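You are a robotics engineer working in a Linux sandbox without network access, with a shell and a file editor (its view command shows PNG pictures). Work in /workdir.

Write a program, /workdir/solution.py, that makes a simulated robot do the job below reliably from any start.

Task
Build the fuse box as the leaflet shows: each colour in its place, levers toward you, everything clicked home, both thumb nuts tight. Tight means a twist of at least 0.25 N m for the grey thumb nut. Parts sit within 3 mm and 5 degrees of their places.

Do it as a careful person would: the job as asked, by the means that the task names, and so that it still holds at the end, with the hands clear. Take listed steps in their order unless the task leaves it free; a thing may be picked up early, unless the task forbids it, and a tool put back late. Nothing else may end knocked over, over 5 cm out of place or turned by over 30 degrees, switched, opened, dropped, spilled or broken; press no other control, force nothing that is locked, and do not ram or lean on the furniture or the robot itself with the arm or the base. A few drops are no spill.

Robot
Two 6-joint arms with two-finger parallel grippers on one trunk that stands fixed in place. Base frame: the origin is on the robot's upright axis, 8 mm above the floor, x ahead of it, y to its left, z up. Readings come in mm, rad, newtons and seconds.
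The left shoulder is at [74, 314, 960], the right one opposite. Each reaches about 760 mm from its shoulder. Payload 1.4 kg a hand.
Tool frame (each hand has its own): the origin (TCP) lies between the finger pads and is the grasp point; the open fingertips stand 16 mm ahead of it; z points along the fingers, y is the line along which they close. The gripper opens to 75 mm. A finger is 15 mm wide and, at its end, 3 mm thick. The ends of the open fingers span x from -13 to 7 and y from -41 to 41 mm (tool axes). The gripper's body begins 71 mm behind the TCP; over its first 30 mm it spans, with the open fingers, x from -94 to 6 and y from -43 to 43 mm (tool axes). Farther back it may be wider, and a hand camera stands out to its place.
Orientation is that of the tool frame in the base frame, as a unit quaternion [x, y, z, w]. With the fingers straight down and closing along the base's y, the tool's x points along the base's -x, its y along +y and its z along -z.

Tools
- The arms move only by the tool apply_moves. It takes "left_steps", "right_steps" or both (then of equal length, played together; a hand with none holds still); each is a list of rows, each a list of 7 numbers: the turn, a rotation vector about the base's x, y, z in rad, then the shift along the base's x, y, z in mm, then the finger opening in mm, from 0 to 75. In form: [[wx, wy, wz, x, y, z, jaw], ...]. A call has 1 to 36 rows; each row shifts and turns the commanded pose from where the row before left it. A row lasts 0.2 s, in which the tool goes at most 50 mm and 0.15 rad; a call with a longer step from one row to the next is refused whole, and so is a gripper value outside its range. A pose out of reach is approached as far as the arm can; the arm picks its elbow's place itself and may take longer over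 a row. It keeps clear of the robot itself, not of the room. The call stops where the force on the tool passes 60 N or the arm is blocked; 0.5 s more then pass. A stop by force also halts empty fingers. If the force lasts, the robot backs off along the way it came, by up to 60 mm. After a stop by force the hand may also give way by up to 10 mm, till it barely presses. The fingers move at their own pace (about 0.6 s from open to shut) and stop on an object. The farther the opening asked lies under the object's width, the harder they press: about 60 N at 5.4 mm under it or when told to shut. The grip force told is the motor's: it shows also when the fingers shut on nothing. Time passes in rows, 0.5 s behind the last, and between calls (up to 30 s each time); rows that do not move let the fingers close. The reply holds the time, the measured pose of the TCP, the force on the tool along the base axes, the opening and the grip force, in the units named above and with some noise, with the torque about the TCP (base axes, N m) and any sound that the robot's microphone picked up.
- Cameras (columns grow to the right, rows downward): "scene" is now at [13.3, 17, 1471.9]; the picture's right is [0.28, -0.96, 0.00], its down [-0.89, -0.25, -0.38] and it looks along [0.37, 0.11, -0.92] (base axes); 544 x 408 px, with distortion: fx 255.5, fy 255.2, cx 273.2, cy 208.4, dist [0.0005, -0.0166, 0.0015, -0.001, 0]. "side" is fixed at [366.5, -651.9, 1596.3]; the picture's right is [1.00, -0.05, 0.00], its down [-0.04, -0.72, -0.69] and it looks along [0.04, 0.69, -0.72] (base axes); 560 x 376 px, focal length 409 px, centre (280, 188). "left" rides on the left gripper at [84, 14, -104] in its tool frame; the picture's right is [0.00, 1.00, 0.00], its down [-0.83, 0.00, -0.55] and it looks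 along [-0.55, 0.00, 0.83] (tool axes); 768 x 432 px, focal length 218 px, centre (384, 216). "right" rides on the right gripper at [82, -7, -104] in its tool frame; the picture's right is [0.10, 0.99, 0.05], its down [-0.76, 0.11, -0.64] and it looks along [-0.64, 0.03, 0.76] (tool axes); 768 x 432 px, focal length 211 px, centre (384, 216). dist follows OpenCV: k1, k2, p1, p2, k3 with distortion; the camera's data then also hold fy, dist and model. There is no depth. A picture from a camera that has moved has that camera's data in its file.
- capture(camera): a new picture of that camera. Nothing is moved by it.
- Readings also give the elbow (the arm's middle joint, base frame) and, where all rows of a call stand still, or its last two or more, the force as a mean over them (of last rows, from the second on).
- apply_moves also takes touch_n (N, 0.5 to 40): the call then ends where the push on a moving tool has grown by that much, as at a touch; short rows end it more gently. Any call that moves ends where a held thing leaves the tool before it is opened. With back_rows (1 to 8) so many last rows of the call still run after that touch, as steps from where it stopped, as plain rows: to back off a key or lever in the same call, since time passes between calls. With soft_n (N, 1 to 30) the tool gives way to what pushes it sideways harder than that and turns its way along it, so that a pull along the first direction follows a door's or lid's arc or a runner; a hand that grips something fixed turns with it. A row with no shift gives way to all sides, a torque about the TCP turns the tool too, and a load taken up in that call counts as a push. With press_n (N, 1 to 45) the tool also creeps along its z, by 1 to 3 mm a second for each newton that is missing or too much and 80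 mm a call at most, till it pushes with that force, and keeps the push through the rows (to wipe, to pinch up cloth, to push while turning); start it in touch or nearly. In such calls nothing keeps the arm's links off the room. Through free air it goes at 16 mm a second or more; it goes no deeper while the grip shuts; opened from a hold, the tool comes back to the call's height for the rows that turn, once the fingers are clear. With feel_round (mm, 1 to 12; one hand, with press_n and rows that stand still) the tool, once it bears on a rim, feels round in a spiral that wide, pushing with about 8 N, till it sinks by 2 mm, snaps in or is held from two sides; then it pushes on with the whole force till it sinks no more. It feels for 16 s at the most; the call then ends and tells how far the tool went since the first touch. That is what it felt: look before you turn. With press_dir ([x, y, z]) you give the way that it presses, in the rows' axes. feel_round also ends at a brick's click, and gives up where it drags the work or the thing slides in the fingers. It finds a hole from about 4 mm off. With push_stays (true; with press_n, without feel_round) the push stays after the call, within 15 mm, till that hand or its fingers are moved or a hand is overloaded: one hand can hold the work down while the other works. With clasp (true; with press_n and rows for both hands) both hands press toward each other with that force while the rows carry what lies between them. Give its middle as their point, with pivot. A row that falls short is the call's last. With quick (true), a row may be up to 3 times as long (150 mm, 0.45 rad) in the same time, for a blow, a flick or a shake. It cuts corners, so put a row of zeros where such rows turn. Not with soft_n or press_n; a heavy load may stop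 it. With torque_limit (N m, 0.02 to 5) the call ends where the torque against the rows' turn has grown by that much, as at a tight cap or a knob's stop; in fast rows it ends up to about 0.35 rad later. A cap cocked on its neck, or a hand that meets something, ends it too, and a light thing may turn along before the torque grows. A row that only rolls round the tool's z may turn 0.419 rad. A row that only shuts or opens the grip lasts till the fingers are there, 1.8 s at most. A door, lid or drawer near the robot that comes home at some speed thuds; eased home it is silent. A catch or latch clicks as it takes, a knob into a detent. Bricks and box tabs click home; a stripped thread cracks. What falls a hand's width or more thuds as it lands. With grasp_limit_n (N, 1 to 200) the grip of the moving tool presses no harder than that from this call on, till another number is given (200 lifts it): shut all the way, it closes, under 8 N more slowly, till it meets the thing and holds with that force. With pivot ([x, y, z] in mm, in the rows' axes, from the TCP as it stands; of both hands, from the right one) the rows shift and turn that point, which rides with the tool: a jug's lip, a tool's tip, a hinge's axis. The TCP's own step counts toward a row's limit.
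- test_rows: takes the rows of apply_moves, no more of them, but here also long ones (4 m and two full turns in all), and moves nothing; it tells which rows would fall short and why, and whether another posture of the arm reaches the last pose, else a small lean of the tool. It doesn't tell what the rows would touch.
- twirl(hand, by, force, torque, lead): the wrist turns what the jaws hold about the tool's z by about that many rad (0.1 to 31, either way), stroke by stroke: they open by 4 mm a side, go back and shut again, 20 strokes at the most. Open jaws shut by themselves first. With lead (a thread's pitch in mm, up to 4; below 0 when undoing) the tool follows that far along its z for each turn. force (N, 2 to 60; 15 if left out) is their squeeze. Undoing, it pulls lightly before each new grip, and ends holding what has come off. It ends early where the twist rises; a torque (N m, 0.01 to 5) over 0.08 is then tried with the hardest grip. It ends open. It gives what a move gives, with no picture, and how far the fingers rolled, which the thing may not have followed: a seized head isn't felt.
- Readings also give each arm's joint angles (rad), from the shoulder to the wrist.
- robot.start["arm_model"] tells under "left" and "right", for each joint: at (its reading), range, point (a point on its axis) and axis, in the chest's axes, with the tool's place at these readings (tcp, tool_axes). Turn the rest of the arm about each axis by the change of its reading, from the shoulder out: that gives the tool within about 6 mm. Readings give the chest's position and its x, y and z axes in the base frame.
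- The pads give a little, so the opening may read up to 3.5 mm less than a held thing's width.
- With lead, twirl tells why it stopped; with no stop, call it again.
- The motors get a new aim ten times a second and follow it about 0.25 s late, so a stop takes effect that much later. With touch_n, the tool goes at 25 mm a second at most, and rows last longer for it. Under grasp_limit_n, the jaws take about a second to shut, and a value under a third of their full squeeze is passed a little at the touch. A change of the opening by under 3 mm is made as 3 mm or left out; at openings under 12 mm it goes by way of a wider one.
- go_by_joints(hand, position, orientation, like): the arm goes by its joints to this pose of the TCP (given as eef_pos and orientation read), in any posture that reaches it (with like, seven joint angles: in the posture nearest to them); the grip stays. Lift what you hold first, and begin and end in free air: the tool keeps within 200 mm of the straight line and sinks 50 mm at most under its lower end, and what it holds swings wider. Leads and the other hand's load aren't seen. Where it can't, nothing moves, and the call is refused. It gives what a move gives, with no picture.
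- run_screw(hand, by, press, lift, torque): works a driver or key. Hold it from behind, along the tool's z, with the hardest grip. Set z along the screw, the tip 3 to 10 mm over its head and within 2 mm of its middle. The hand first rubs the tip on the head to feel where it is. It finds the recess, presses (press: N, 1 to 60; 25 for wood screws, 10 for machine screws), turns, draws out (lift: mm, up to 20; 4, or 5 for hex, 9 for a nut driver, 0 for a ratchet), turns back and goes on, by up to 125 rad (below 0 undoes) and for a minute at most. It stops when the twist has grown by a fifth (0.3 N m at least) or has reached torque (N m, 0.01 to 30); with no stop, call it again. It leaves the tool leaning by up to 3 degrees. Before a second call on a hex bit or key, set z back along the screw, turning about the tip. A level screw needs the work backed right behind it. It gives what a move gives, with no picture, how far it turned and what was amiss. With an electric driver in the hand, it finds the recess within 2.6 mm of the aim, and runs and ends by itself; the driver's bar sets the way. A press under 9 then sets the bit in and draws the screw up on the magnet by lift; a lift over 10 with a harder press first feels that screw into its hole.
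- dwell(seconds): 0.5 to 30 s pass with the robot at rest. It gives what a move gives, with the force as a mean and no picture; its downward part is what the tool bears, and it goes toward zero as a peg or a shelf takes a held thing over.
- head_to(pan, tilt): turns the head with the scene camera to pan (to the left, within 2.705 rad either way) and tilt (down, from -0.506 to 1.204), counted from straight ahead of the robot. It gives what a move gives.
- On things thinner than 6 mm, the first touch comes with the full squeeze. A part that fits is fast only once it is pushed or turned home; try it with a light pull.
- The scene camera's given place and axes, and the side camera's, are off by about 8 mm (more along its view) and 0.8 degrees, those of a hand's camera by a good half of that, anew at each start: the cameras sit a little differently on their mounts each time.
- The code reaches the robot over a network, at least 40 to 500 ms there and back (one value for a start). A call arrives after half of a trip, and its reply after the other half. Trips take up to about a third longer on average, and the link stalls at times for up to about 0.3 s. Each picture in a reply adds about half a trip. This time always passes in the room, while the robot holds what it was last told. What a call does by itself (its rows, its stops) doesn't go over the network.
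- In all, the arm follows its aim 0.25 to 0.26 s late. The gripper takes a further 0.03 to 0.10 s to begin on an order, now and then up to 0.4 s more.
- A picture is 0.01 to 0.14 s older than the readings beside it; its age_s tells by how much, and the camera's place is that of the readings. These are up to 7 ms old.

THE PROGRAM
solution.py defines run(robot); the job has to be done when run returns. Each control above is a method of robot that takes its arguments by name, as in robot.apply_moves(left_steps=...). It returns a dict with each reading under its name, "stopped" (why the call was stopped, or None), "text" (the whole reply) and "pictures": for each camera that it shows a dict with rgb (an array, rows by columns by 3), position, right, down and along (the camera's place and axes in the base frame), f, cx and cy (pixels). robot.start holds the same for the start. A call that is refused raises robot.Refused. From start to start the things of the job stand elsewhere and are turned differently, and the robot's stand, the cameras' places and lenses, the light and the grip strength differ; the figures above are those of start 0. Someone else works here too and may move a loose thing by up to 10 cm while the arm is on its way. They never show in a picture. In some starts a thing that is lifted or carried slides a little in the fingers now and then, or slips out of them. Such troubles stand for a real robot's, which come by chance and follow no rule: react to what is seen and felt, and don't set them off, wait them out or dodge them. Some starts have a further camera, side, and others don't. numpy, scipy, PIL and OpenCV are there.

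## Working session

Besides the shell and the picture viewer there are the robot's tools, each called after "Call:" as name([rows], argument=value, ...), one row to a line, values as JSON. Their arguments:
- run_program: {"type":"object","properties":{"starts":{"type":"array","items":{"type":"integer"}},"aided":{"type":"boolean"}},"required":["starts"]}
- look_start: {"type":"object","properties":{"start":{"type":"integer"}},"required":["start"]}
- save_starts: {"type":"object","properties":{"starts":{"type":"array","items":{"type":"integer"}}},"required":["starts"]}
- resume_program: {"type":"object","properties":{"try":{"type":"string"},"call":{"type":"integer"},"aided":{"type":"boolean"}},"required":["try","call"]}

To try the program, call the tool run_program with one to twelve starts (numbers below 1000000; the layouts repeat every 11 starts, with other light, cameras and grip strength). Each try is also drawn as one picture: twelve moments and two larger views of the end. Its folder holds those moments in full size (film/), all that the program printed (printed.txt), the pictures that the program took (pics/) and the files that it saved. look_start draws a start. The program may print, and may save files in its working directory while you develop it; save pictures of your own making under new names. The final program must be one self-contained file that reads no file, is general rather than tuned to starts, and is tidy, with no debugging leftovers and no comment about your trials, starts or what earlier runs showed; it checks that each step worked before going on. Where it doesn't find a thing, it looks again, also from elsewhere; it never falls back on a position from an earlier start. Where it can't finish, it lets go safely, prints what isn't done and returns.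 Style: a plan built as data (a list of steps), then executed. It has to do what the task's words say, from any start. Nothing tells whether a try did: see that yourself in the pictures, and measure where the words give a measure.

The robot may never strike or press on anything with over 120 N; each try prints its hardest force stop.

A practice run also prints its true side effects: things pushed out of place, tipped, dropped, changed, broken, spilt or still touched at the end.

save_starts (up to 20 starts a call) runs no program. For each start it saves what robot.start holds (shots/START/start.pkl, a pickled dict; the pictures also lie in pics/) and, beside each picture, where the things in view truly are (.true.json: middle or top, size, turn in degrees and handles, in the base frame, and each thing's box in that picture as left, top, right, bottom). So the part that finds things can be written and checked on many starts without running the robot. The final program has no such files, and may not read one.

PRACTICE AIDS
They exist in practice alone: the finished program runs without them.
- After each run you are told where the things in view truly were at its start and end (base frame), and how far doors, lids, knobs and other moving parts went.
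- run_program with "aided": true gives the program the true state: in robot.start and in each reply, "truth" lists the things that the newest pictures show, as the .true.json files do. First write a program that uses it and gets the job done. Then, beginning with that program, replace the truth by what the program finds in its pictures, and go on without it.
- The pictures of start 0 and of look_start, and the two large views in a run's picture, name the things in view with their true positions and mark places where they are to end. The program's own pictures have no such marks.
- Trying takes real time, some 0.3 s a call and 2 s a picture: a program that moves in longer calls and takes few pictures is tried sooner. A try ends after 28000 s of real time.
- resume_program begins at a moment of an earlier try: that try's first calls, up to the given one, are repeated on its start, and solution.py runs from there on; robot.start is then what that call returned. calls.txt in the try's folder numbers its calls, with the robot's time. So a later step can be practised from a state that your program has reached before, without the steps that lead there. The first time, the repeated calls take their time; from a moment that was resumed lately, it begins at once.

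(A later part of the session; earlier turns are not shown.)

```bash
cd /workdir && ls && wc -l src/* && cat src/j_work.py
```

```text
bak
dev
exp
pics
q
runs
shots
solution.py
src
start0
v
    25 src/a_head.py
   159 src/b_geom.py
    86 src/c2_kinds.py
   132 src/c_models.py
   237 src/d_see.py
    86 src/e_arm.py
   330 src/f_find.py
   327 src/g_world.py
   521 src/h_plan.py
   323 src/i_move.py
   546 src/j_work.py
    51 src/k_job.py
  2823 total


# --------------------------------------------------------------------------------------------
# Handling parts
# --------------------------------------------------------------------------------------------

IN_HAND = np.array([0.8, 0.15, 0.8, 0.7 * DEG, 1.0 * DEG, 0.7 * DEG])    # how a part may shift when it is gripped
LIGHT_PUSH, FIRM_PUSH, HARD_PUSH = 7.0, 18.0, 48.0      # N
SNUG, TIGHT = 0.18, 0.45        # N m
HOLD_POINTS = [(x, -68, 42.9) for x in (-100, -50, 0, 50, 100)]     # on the cover
PATIENCE = 16       # setbacks in one step
DITHER = [(0, 0, 0.7), (0, 0, 2.5), (1, 0, -1), (-1, 0, 1), (0, 1, 4), (0, -1, 0), (1.7, 1, -2.5), (-1.7, -1, 2.5),
          (1.7, -1, 0), (-1.7, 1, 0)]       # mm to the right, mm away, and degrees of lean to the right


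class Fitter(Crew):
    def __init__(self, robot):
        super().__init__(robot)
        self.fitted = {}

    def seat(self, step):
        """The place for a step's part, counted from the base or from the fitted part that bears it."""
        place = np.array(step.place) * self.world.scale
        for part, done in self.fitted.items():
            if done.kind == step.on:
                return part.pose @ shift(place - np.array(done.place) * self.world.scale)
        return self.world.base.pose @ shift(place)

    def nearest_hand(self, point):
        free = [hand for hand in self.hands if not self.world.held_by(hand)]
        return min(free, key=lambda hand: np.linalg.norm(point - ROOT[hand.side]))

    def seek(self, parts):
        """Looks for lost parts: where they were last, then all over the table, and at last on other things."""
        world, views = self.world, []
        rounds = [[(self.nearest_hand(p), np.r_[p[:2], world.ground(p)[0]], distance, UP) for distance in (240, 280, 280, 320)]
                  for p in (part.last_place for part in parts) if p is not None]
        rounds += [[(hand, *spot) for spot in self.tour(hand)] for hand in self.hands]
        for spots in rounds:
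            for hand, target, distance, toward in spots:
                self.park(self.other(hand))
                views.append(self.look_at(hand, target, distance, 95, toward=toward, unlike=views))
            self.spot(Search(views, world), parts)
            if any(part.rel is not None for part in parts):
                return
        self.spot(Rummage(views, world), parts)

    def take(self, hand, part, grasp):
        """Shuts the fingers on a part and makes it the hand's.  The pads centre it and square it up."""
        world, grasps = self.world, grasps_of(part.kind, self.world.scale)
        G, width = grasps.poses[grasp], grasps.widths[grasp]
        self.open(hand, 0, grasp_limit_n=200)
        if not width - 4 < hand.width < width + 2.5:
            missed = f'the fingers shut to {hand.width:.1f} mm, not {width:.1f} mm'
            self.open(hand, max(width, hand.width) + 9)
            if not isinstance(part.parent, Hand):
                world.lose(part)
            raise Setback(missed)
        off = gap(shift(PAD_MIDDLE), inv(hand.pose) @ part.pose @ G @ shift(PAD_MIDDLE)) * [1, 0, 1, 0, 1, 0]
        pads = hand.pose @ shift(PAD_MIDDLE)
        world.put(part, pads @ twist(off) @ shift(-PAD_MIDDLE) @ inv(G), hand, IN_HAND, pads)
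        part.grasp, part.hold, part.grip_width = grasp, G, hand.width

    @contextmanager
    def way_back(self, hand):
        """After a setback, takes the hand back to a little over where it is now."""
        start = self.aimed_pose(hand)
        try:
            yield
        except Setback:
            self.line(hand, raised(start, 8), 10)
            raise

    def pick(self, part, leg):
        world, hand, grasps = self.world, leg.hand, grasps_of(part.kind, self.world.scale)
        self.park(self.other(hand))
        world.put(part, leg.pose, part.parent, spread(1.5, 60 / part.shape.radius, 0.4))
        relief, opening = world.relief(), grasps.askew(part.pose, leg.skew)[1][leg.grasp]

        def tool():
            return off_ground(world, *grasps.askew(part.pose, leg.skew))[leg.grasp]

        hand.jaw = opening
        hand.open_to(opening)
        height = self.clear_above(hand, raised(tool(), 16), relief)[2, 3] - tool()[2, 3]
        self.travel(hand, raised(tool(), height), relief)
        views = [self.examine(hand, part)]
        for side in (1, -1):
            if part.doubts.max() > -0.3:
                self.go_before(hand, part.centre, 170, toward=side * part.pose[:3, 2] * [1, 1, 0] + 0.7 * UP, unlike=views)
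                views.append(self.examine(hand, part))
        if len(views) > 1:
            hand.jaw = opening
            self.travel(hand, raised(tool(), height), relief)
            self.look(hand)
        self.settle(hand, raised(tool(), height - 6), 1.0)
        self.look(hand)
        self.settle(hand, raised(tool(), height - 6), 1.0)
        with self.way_back(hand):
            self.step(hand, (6 - height) * UP, 8)
            self.look(hand)
            if self.settle(hand, tool(), 0.8, tries=3) > 2.5:
                raise Setback(f'the fingers do not get round the {part.kind}')
            if part.centre[2] < world.ground(part.centre)[0] + 4:       # a thin part is taken right at the ground
                self.step(hand, -2.5 * UP, 2)
            self.take(hand, part, leg.grasp)
        self.step(hand, 3 * UP, 3)
        self.line(hand, self.clear_above(hand, self.aimed_pose(hand), world.relief()), 12)
        self.check_grip(hand)
        self.examine(hand, part)

    def drag(self, part, leg):
        """Sets the shut fingertips lightly on a part and slides it along."""
        world, hand, relief = self.world, leg.hand, self.world.relief()
        self.park(self.other(hand))
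        self.open(hand, 0)
        world.put(part, leg.pose, world.board, spread(2, 80 / part.shape.radius, 0.15))
        tip = lowest_tip(leg.tool)

        def tool(height):
            moved = apply(part.pose @ inv(leg.pose) @ leg.tool - leg.tool, tip)
            return shift(moved * [1, 1, 0] + height * UP) @ leg.tool

        self.travel(hand, self.clear_above(hand, tool(16), relief), relief)
        self.examine(hand, part)
        self.line(hand, tool(4), 8)
        self.look(hand)
        self.settle(hand, tool(2), 1.0, [tip], 4)
        loads = [braced(hand.side, hand.aim, share * LIGHT_PUSH * UP, tip) for share in np.linspace(0, 1, 5)]
        way = self.straight(hand, raised(self.aimed_pose(hand), -2), shift(leg.way) @ tool(0), 7)
        loads += [braced(hand.side, aim, LIGHT_PUSH * (UP - 0.3 * unit(leg.way)), tip) for aim in way]
        self.play(hand, loads, rest=2, slack=30)
        self.play(hand, between(hand.aim, way[-1], 4, 1), slack=30)
        world.put(part, shift(leg.way) @ part.pose, world.board, spread(4, 5, 0.1))
        self.line(hand, self.clear_above(hand, raised(self.aimed_pose(hand), 16), world.relief()), 6)
        self.examine(hand, part)

    def check_grip(self, hand):
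        part = self.world.held_by(hand)
        if part and hand.width < min(0.8 + part.grip_width / 4, part.grip_width - 0.8):
            self.world.lose(part)
            raise Setback(f'the {part.kind} has slipped out')

    def check_hold(self, hand, part, *things):
        """Sees how the part sits in the fingers."""
        world, pads = self.world, hand.pose @ shift(PAD_MIDDLE)
        self.check_grip(hand)
        world.loosen(part, IN_HAND * 0.5, pads)
        view = self.look(hand, part, *things)
        if part.shown >= 25 and not part.seen:
            T, support = self.search_for(part, view).swung(part, pads)
            if support > 0.25:
                world.put(part, T, hand, 2 * IN_HAND, pads)
        if note_slide(part):
            raise Setback(f'the {part.kind} has slid in the fingers')

    def let_go(self, hand, part, parent, T):
        """Opens the fingers and lifts them.  The part is expected to come to rest at T."""
        self.open(hand, max(hand.width + 9, 15))
        distance, angle = apart(part.pose, T)
        self.line(hand, raised(self.aimed_pose(hand), 10), 10)
        self.world.put(part, T, parent, spread(1 + distance / 3, 50 / part.shape.radius + angle / 2))
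        self.line(hand, self.clear_above(hand, raised(self.aimed_pose(hand), 5), self.world.relief()), 10)
        self.look(hand, self.world.base, part)

    def lay(self, part, leg):
        world, hand, relief = self.world, part.parent, self.world.relief()
        self.park(self.other(hand))
        self.travel(hand, self.clear_above(hand, leg.pose @ inv(part.rel), relief), relief)
        self.check_hold(hand, part)
        self.settle(hand, raised(leg.pose @ inv(part.rel), 4), 1.5, apply(part.rel, part.shape.corners))
        self.lower(hand, (leg.pose @ inv(part.rel))[2, 3] - 0.7)
        self.ease(hand)
        self.let_go(hand, part, world.board, part.pose)
        for _ in range(4):
            self.open(hand, 0)
            if hand.width < 1.5:
                return
            self.wipe(hand, relief)

    def wipe(self, hand, relief):
        """Levers off what clings to a finger, by setting the fingers on the ground at another slant."""
        tips = self.aimed_pose(hand) @ shift(0, 0, TIP)
        poses = np.array([tips @ turn('y', pitch) @ shift(0, 0, -TIP) for pitch in (-30, 30)])
        self.open(hand, hand.width + 20)
        self.line(hand, poses[np.argmin(reach_cost(hand, raised(poses, -25)) + relief.cost(poses, hand.width) + poses[:, 2, 2])])
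        self.lower(hand, hand.pose[2, 3] - 45)
        self.step(hand, 35 * UP, 8)

    def hand_over(self, part, leg):
        world, giver, taker, grasps = self.world, part.parent, leg.hand, grasps_of(part.kind, self.world.scale)
        G, relief = grasps.poses[leg.grasp], world.relief()
        self.park(taker)
        self.travel(giver, leg.pose @ inv(part.rel), relief)
        self.check_hold(giver, part)
        taker.jaw = grasps.openings[leg.grasp] + 4
        self.travel(taker, part.pose @ G @ shift(0, 0, -60), relief)
        self.examine(taker, part)
        with self.way_back(taker):
            for back, tolerance in ((35, 3), (18, 1.2), (0, 0.8)):
                self.settle(taker, part.pose @ G @ shift(0, 0, -back), tolerance)
                self.look(taker)
            self.look(giver)
            self.settle(taker, part.pose @ G, 0.8)
            self.take(taker, part, leg.grasp)
        self.open(giver, giver.width + 12)
        self.line(giver, self.aimed_pose(giver) @ shift(0, 0, -50), 12)
        self.look(giver)
        self.park(giver)

    def fit(self, part, leg, step):
        """Puts a held part into its place, lets go of it, and pushes it home if it is not there yet."""
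        world, hand, self.clicked = self.world, part.parent, False

        def home():
            return self.clicked if step.snaps else self.in_place(part, step)

        if not self.insert(part, leg, step):
            self.lay(part, Route(world, part).put_down())
            raise Setback(f'the {part.kind} does not go into its place')
        self.ease(hand)
        self.let_go(hand, part, world.base, self.seat(step) @ shift(0, 0, step.thread) @ leg.pose)
        if step.push and not home():
            self.push_home(part, step)
        if not home():
            raise Setback(f'the {part.kind} is not home')

    def insert(self, part, leg, step):
        """Lowers a held part into its place, a little to another side each time, till it goes in."""
        world, hand, relief = self.world, part.parent, self.world.relief()
        aside, middle, pushes = 4 * step.abuts, shift(part.shape.middle), 3 if step.abuts else 1

        def tool(height, x=0.0, y=0.0, lean=0.0):
            return self.seat(step) @ shift(x, y, height) @ middle @ turn('y', lean) @ inv(middle) @ leg.pose @ inv(part.rel)

        def align(T, tolerance, tries=8):
            return self.settle(hand, T, tolerance, apply(part.rel, part.shape.corners), tries)

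        def look():
            for eye in eyes:
                self.look(eye)

        def offsets():
            corners = apply(part.rel, part.shape.corners)
            return apply(hand.pose, corners) - apply(tool(0), corners)

        def height():
            return np.percentile(offsets()[:, 2], 70)

        def sinks():
            self.lower(hand, tool(step.release)[2, 3])
            if height() > step.release + step.proud:
                self.rub(hand, part)
                self.lower(hand, tool(step.release)[2, 3])
            world.loosen(part, IN_HAND, hand.pose @ shift(PAD_MIDDLE))
            look()
            return self.clicked or height() < step.release + 4.5 and np.linalg.norm(offsets().mean(0)[:2]) < 3

        self.park(self.other(hand))
        self.travel(hand, self.clear_above(hand, tool(step.entry, aside), relief), relief)
        self.jog(0.5)
        self.check_hold(hand, part, world.base)
        for level in np.arange(step.entry + 2, height() + 12, 16)[::-1]:
            align(tool(min(level, max(height(), step.entry + 2)), aside), 1.8, 3)
        for x, y, lean in DITHER:
            eyes = self.watch(hand, part) + [hand]
            for tolerance in (1.0, 0.6):
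                look()
                miss = align(tool(step.entry, x + aside / 10, y, lean * step.abuts), tolerance)
            if miss < 3.5 and sinks():
                self.park(self.other(hand))
                force, pushes = min(HARD_PUSH, 4 / abs(leverage(hand.side, hand.arm.q, PAD_MIDDLE)[3:, 2]).max()), pushes - 1
                if not step.snaps or self.clicked or self.press(hand, force, PAD_MIDDLE, step):
                    return True
                if force < 0.9 * HARD_PUSH or not pushes:
                    return True
            self.step(hand, (tool(max(step.entry + 1, height() + 3))[2, 3] - self.aimed_pose(hand)[2, 3]) * UP, 6)
            self.jog(1.0)
            self.check_hold(hand, part, world.base)
        return False

    def jog(self, size):
        """Allows for the box having been pushed a little, and the cover on it within its play."""
        world = self.world
        world.loosen(world.board, spread(0.2 * size, 0.04 * size, 0))
        world.loosen(world.base, spread(size, 0.4 * size, 0.1))
        for part, step in self.fitted.items():
            if part.kind == 'cover':
                world.fade(part, inv(world.base.pose) @ self.seat(step), 1 - 0.25 * size, spread(1, 0.5, 0.4))

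    def in_place(self, part, step):
        """Whether a part is seen to sit in its place, or on the thread over it."""
        middle = shift(part.shape.middle)
        offs = [gap(self.seat(step) @ middle, part.pose @ twin @ middle) for twin in KINDS[part.kind].twins]
        off = min(offs, key=lambda off: np.linalg.norm(off[3:]))
        if step.thread:
            off[2], off[5] = max(off[2] - step.thread - 2, 0), 0
        return part.seen and np.linalg.norm(off[:3]) < 2.5 and np.linalg.norm(off[3:]) < (4.5 + step.thread) * DEG

    def watch(self, hand, part):
        """Brings the other hand's camera to see a held part from the side.  Lists that hand if it gets there."""
        watcher, top = self.other(hand), apply(part.pose, part.shape.high * UP)
        side = unit(np.cross(UP, hand.camera.pose[:3, 3] - hand.pose[:3, 3]))
        try:
            self.go_before(watcher, top, 190, toward=side * np.sign(side @ (ROOT[watcher.side] - top)) + UP)
        except Setback:
            return []
        return [watcher]

    def lower(self, hand, level):
        """Goes down in short steps till the tool is at a level, or touches something."""
        for _ in range(12):
            if hand.force[2] < TOUCH and hand.pose[2, 3] > level + 0.7:
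                self.step(hand, max(level - hand.pose[2, 3], -4) * UP, 2, rest=2)

    def rub(self, hand, part):
        """Circles and twists a part that bears lightly on a rim, so that it finds its way in."""
        start, centre = self.aimed_pose(hand), shift(part.centre)
        sizes, angles = np.sin(np.linspace(0, np.pi, 24)), np.arange(24) * 50 * DEG
        moves = [shift(2.8 * size * np.cos(a), 2.8 * size * np.sin(a), 0) @ turn('z', 1.2 * size * np.sin(0.6 * a))
                 for size, a in zip(sizes, angles)]
        self.play(hand, [self.aim_for(hand, centre @ move @ inv(centre) @ start) for move in moves], rest=2)
        self.jog(0.5)

    def touch(self, hands, thing, points, avoided=None):
        """Sets a hand's shut fingertips on one of some points of a thing, clear of the other hand's `avoided` poses."""
        world, relief, ways = self.world, self.world.relief(), []
        for hand, point in itertools.product(hands, points):
            poses = facing(hand.side, apply(thing.pose, point)) @ LEANS @ shift(0, 0, -TIP)
            cost = reach_cost(hand, poses) + relief.cost(raised(poses, 5), 0) + 8 * (1 + poses[:, 2, 2]) + abs(poses[:, 2, 1])
            if avoided is not None:
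                room = least_gap(arm_balls(hand.side, poses), arm_balls(self.other(hand).side, avoided)).min(1)
                cost += np.where(room > 35, 100 / np.maximum(room, 35), np.inf)
            ways.append((cost.min(), hand, inv(thing.pose) @ poses[np.argmin(cost)]))
        cost, hand, G = min(ways, key=lambda way: way[0])
        if not np.isfinite(cost):
            return None
        self.park(self.other(hand))
        self.open(hand, 0)
        high = self.clear_above(hand, thing.pose @ G, relief)
        height = high[2, 3] - (thing.pose @ G)[2, 3]
        self.travel(hand, high, relief)
        self.look(hand, world.base)
        self.settle(hand, raised(thing.pose @ G, height - 5), 1.0, [[0, 0, TIP]])
        self.step(hand, (5 - height) * UP, 4)
        self.lower(hand, hand.pose[2, 3] - 8)
        return hand

    def push_home(self, part, step):
        """Pushes a part down with shut fingertips."""
        world = self.world
        proud = part.centre[2] - apply(self.seat(step), part.shape.middle)[2]
        point = apply(inv(part.pose) @ raised(self.seat(step), proud), np.array(step.push) * world.scale)
        hand = self.touch(self.hands, part, [point])
        if hand:
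            self.press(hand, HARD_PUSH if step.snaps else FIRM_PUSH, [0, 0, TIP], step)
            self.step(hand, 25 * UP)
            world.put(part, raised(part.pose, -proud), world.base, spread(2, 2))
            self.look(hand, world.base)

    @contextmanager
    def pressing(self, hand, force, point, slant=0.0):
        """Pushes down ever harder, till something snaps home or the force is reached, and later eases off.

        With a `slant`, that share of the push goes toward the left of the box."""
        start, load = hand.aim, np.zeros(3)
        up, out = UP + slant * self.world.base.pose[:3, 0], unit((apply(hand.pose, WRIST) - ROOT[hand.side]) * [1, 1, 0])
        spot = flexed(hand.side, hand.arm.q, hand.force * UP, point)
        try:
            for _ in range(16):
                strayed = (flexed(hand.side, hand.arm.q, hand.force * UP, point) - spot) * [1, 1, 0]
                if self.clicked or hand.force[2] > force - 1.5 or np.linalg.norm(strayed) > 8.5:
                    break
                aside = hand.force - hand.force[2] * up
                aside -= 0.75 * out * (out @ aside)     # friction shows most along the arm
                load += min(4.5, force - hand.force[2]) * up + 0.6 * (strayed if np.linalg.norm(strayed) > 3.5 else -aside)
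                self.play(hand, between(hand.aim, braced(hand.side, start, load, point), 5, 2.5), rest=2)
            yield
        finally:
            self.play(hand, between(hand.aim, start, 8, 4), rest=2)

    def press(self, hand, force, point, step):
        with self.pressing(hand, force, point, 0.06 * step.abuts):
            return self.clicked

    def ease(self, hand):
        for _ in range(5):
            if hand.force[2] > 3:
                self.step(hand, 0.55 * hand.force[2] * UP, 6, rest=2)

    def longest_stroke(self, step, relief, opening):
        """The hand and grasp that turn a nut the farthest in one stroke, and the stroke's headings."""
        found, headings = [], np.arange(540, 0, -7.5)
        for hand, lean in itertools.product(self.hands, range(-20, 56, 5)):
            G = shift(0, 0, 13) @ turn('y', 180 - lean) @ shift(-PAD_MIDDLE)
            poses = self.seat(step) @ np.array([turn('z', heading) for heading in headings]) @ G
            cost = np.maximum(reach_cost(hand, poses), reach_cost(hand, raised(poses, 15))) + relief.cost(poses, opening)
            for count in range(4, 25):
                worst = np.lib.stride_tricks.sliding_window_view(cost, count).max(1)
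                first = np.argmin(worst)
                found.append((worst[first] + 60 / count + abs(lean) / 50, hand, G, headings[first:first + count]))
        cost, *stroke = min(found, key=lambda stroke: stroke[0])
        if not np.isfinite(cost):
            raise Setback('no hand can turn the nut')
        return stroke

    def tighten(self, part, step):
        """Screws a nut down while the other hand holds the box."""
        world, opening = self.world, 2 * part.shape.high[0] + 19
        hand, G, headings = self.longest_stroke(step, world.relief([part]), opening)
        cover = next(thing for thing in self.fitted if thing.kind == 'cover')

        def tool(heading):
            return self.seat(step) @ turn('z', heading) @ G

        stroke = np.array([raised(tool(heading), height) for heading in headings for height in (0, 50)])
        helper = self.touch([self.other(hand)], cover, np.array(HOLD_POINTS) * world.scale, stroke)
        if not helper:
            self.park(self.other(hand))
        with self.pressing(helper, FIRM_PUSH, [0, 0, TIP]) if helper else nullcontext():
            hand.jaw = opening
            self.travel(hand, self.clear_above(hand, raised(tool(headings[0]), 20), world.relief()), world.relief())
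            self.jog(0.5)
            self.look(hand, world.base, part)
            if not self.in_place(part, step):
                world.put(part, part.pose, world.board, spread(1, 3))
                raise Setback('the nut is not on its stud')
            self.settle(hand, raised(tool(headings[0]), 18), 1.5, [PAD_MIDDLE], 3)
            self.line(hand, tool(headings[0]), 8)
            try:
                tight = any(self.turn_nut(hand, part, tool, headings, turned > 8 * 360)
                            for turned in np.arange(0, 11 * 360, np.ptp(headings)))
            finally:
                self.open(hand, opening)
            self.line(hand, self.clear_above(hand, raised(self.aimed_pose(hand), 20), world.relief()), 10)
            self.park(hand)
        if not tight:
            if (part.pose - self.seat(step))[2, 3] > step.thread - 1:
                world.put(part, part.pose, world.board, spread(1, 3))     # it has not caught, and can be lifted off
            raise Setback('the nut does not get tight')

    def turn_nut(self, hand, part, tool, headings, overdue):
        """One stroke with a grip that slips before the thread is hurt, and a hard one if the nut is snug."""
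        opening = hand.jaw

        def swivel(headings):
            self.play(hand, [self.aim_for(hand, tool(heading)) for heading in headings], rest=2)
            return hand.torque[2]

        def grip(force):
            self.world.loosen(part, spread(0.2, 0.3, 3), part.pose)
            self.jog(0.3)
            self.look(hand)
            self.settle(hand, tool(headings[0]), 1.5, [PAD_MIDDLE], 2)
            self.open(hand, 0, grasp_limit_n=force)
            if hand.width < 1.6 * part.shape.high[0]:
                raise Setback('the fingers miss the nut')

        def go_back(last):
            self.open(hand, opening)
            self.play(hand, [self.aim_for(hand, tool(heading)) for heading in headings[headings >= last][::-1]])

        grip(18)
        snug = swivel(headings) > SNUG or overdue
        print('nut', hand.torque, hand.force.round(), hand.width, snug, _fmt(inv(tool(0)) @ part.pose), _fmt(self.world.base.rel))
        go_back(headings[-1])
        if not snug:
            return False
        grip(200)
        twists = [0.0] * 3
        for heading in np.arange(headings[0], headings[-1], -3.0)[1:]:
            twists.append(swivel([heading]))
            if np.mean(twists[-4:]) >= TIGHT or min(twists[-2:]) >= 1.1 * TIGHT:
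                print('final', twists)
                swivel([heading + 3])
                return True
            if len(twists) > 10 and max(twists[-3:]) < SNUG - 0.04:
                break
        print('final', twists)
        go_back(heading)
        return False

    def bring(self, step):
        """Takes a part of the step's kind from where it lies to its place.  Tells whether that has worked."""
        actions = {'drag': self.drag, 'pick': self.pick, 'lay': self.lay, 'pass': self.hand_over,
                   'fit': lambda part, leg: self.fit(part, leg, step)}
        shunned, part, leg, placed, setbacks = [], None, None, False, 0
        for _ in range(6 * PATIENCE):
            try:
                if placed:
                    if step.thread:
                        self.tighten(part, step)
                    self.fitted[part] = step
                    return True
                if leg and leg.then and not note_slide(part):
                    leg = leg.then
                else:
                    part, leg = self.choose(step, shunned)
                if leg.action == 'pick' and part.kind == step.kind:
                    shunned.append((leg.hand, leg.grasp))
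                actions[leg.action](part, leg)
                placed = leg.action == 'fit'
            except Setback as trouble:
                print(f'{step.kind}: {trouble}')
                leg, placed, setbacks = None, placed and part.parent is self.world.base, setbacks + 1
                if setbacks > PATIENCE:
                    break
        return False

    def choose(self, step, shunned):
        """The part that is easiest to bring, or one that is in its way, and its next leg."""
        world, goal = self.world, raised(self.seat(step), step.release)
        for hand in self.hands:
            self.check_grip(hand)
            if part := world.held_by(hand):
                leg = part.kind == step.kind and Route(world, part, goal, shunned).next_leg()
                return part, leg or Route(world, part).put_down()
        wanted = [part for part in world.parts if part.kind == step.kind and part not in self.fitted]
        if all(part.rel is None for part in wanted):
            self.seek(wanted)
        loose = [part for part in world.parts if part.rel is not None and part not in self.fitted]
        wanted = [part for part in wanted if part in loose]
        for part, other in itertools.product(wanted, loose):
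            if other.kind == step.hinders and (later := Route(world, other).cost_beside(part, goal)) > 6:
                now, first, leg = first_move(world, other, loose)
                if now + 2 < later:
                    return first, leg
        for target in (goal, None):     # if no route is seen, it may help to lay the part down anew
            ways = [first_move(world, part, loose, target, shunned) for part in wanted]
            if any(leg for *_, leg in ways):
                return min(ways, key=lambda way: way[0])[1:]
        for part in wanted:
            world.lose(part)
        raise Setback('no way to bring it is found' if wanted else 'it is not in sight')

    def withdraw(self):
        """Lays down what the hands hold, and takes them away from the work."""
        for hand in sorted(self.hands, key=lambda hand: not self.world.held_by(hand)):
            for _ in range(3):
                with suppress(Setback):
                    self.check_grip(hand)
                    if part := self.world.held_by(hand):
                        self.lay(part, Route(self.world, part).put_down())
            with suppress(Setback):
                self.open(hand, max(hand.width + 9, 15))
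                self.park(hand)
```

```bash
cd /workdir && cat src/k_job.py && cat exp/all.py && cat dev/build.py
```

```text
# --------------------------------------------------------------------------------------------
# The job
# --------------------------------------------------------------------------------------------

@dataclass(frozen=True)
class Step:
    kind: str
    place: tuple            # in the box
    entry: float            # the height over its place at which the part is lined up
    abuts: bool = False     # whether it has to slide down along a neighbour on its left
    release: float = 0.0    # the height at which it is let go, if the fingers cannot follow it down
    push: tuple = None      # the point on it where fingertips can push it home
    snaps: bool = False     # whether it clicks when it is home
    proud: float = 1.6      # how high it may stand before that push without being caught on a rim
    on: str = None          # the fitted part that bears it, if that has some play
    hinders: str = None     # parts that it might shut in, and that are moved out of its lee first
    thread: float = 0.0     # the height from which it is screwed down


def device_step(kind, slot, entry=8):
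    return Step(kind, (slot * PITCH, 0, 6.2), entry, abuts=True, push=(0, 3, 64), snaps=True, proud=4.5)


PLAN = [
    Step('grommet', (-43.5, 80.25, 5), 20, release=8, push=(0, 0, 16.2)),
    Step('grommet', (43.5, 80.25, 5), 20, release=8, push=(0, 0, 16.2)),
    Step('earth bar', (0, EARTH_Y, 15.8), 12, push=(0, 0, 15), snaps=True, proud=3.5),
    device_step('switch', -4.5),
    *[device_step(colour, slot) for slot, colour in enumerate(ROW[:-1], -3)],
    device_step(ROW[-1], 5, entry=22),
    Step('brown busbar', (0, -39.1, 48.8), 9, push=(0, 0, 11)),
    Step('blue busbar', (0, 39.1, 48.8), 9, push=(0, 0, 11)),
    Step('cover', (0, 0, 22.3), 19, push=(0, -30, 42.9), hinders='nut'),
    Step('strip', (0, STRIP_Y, 65.2), 5, push=(0, 0, 9.8), snaps=True, proud=4.5, on='cover'),
    Step('nut', (-STUD_X, STUD_Y, 65.2), 16, release=7, thread=7),
    Step('nut', (STUD_X, STUD_Y, 65.2), 16, release=7, thread=7),
]


def run(robot):
    fitter, steps = Fitter(robot), list(PLAN)
    try:
        fitter.survey()
        while steps and fitter.bring(steps[0]):
            steps.pop(0)
        fitter.withdraw()
    except Setback as trouble:
        print(trouble)
    print('Not fitted: ' + ', '.join(step.kind for step in steps) if steps else 'The fuse box is built.')
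def experiment(F):
    for step in PLAN:
        if step in F.fitted.values(): continue
        if not F.bring(step):
            say('failed', step.kind, F.robot.n)
            if any(F.world.held_by(h) for h in F.hands) or step.kind == 'cover': break
    F.withdraw()
"""build.py [final] | [exp file] [run start call]"""
import sys, glob, base64
src = ''.join(open(f).read() for f in sorted(glob.glob('/workdir/src/*.py'), key=lambda f: f.replace('_', ' ')))
a = sys.argv[1:]
if a != ['final']:
    for n in ('rec', 'trace', 'ckpt', 'tail'): src += open(f'/workdir/dev/{n}.py').read()
    src += '\n' + open(f'/workdir/exp/{a[0]}.py').read()
    resume = None
    if len(a) > 1:
        f = glob.glob(f'/workdir/runs/{int(a[1]):03d}_start{a[2]}*/ck{int(a[3]):04d}_*.bin')[0]; print(f)
        resume = (int(a[3]), base64.b64encode(open(f, 'rb').read()))
    src += f'\nRESUME = {resume!r}\n'
compile(src, 'solution.py', 'exec'); open('/workdir/solution.py', 'w').write(src); print(len(src))
```

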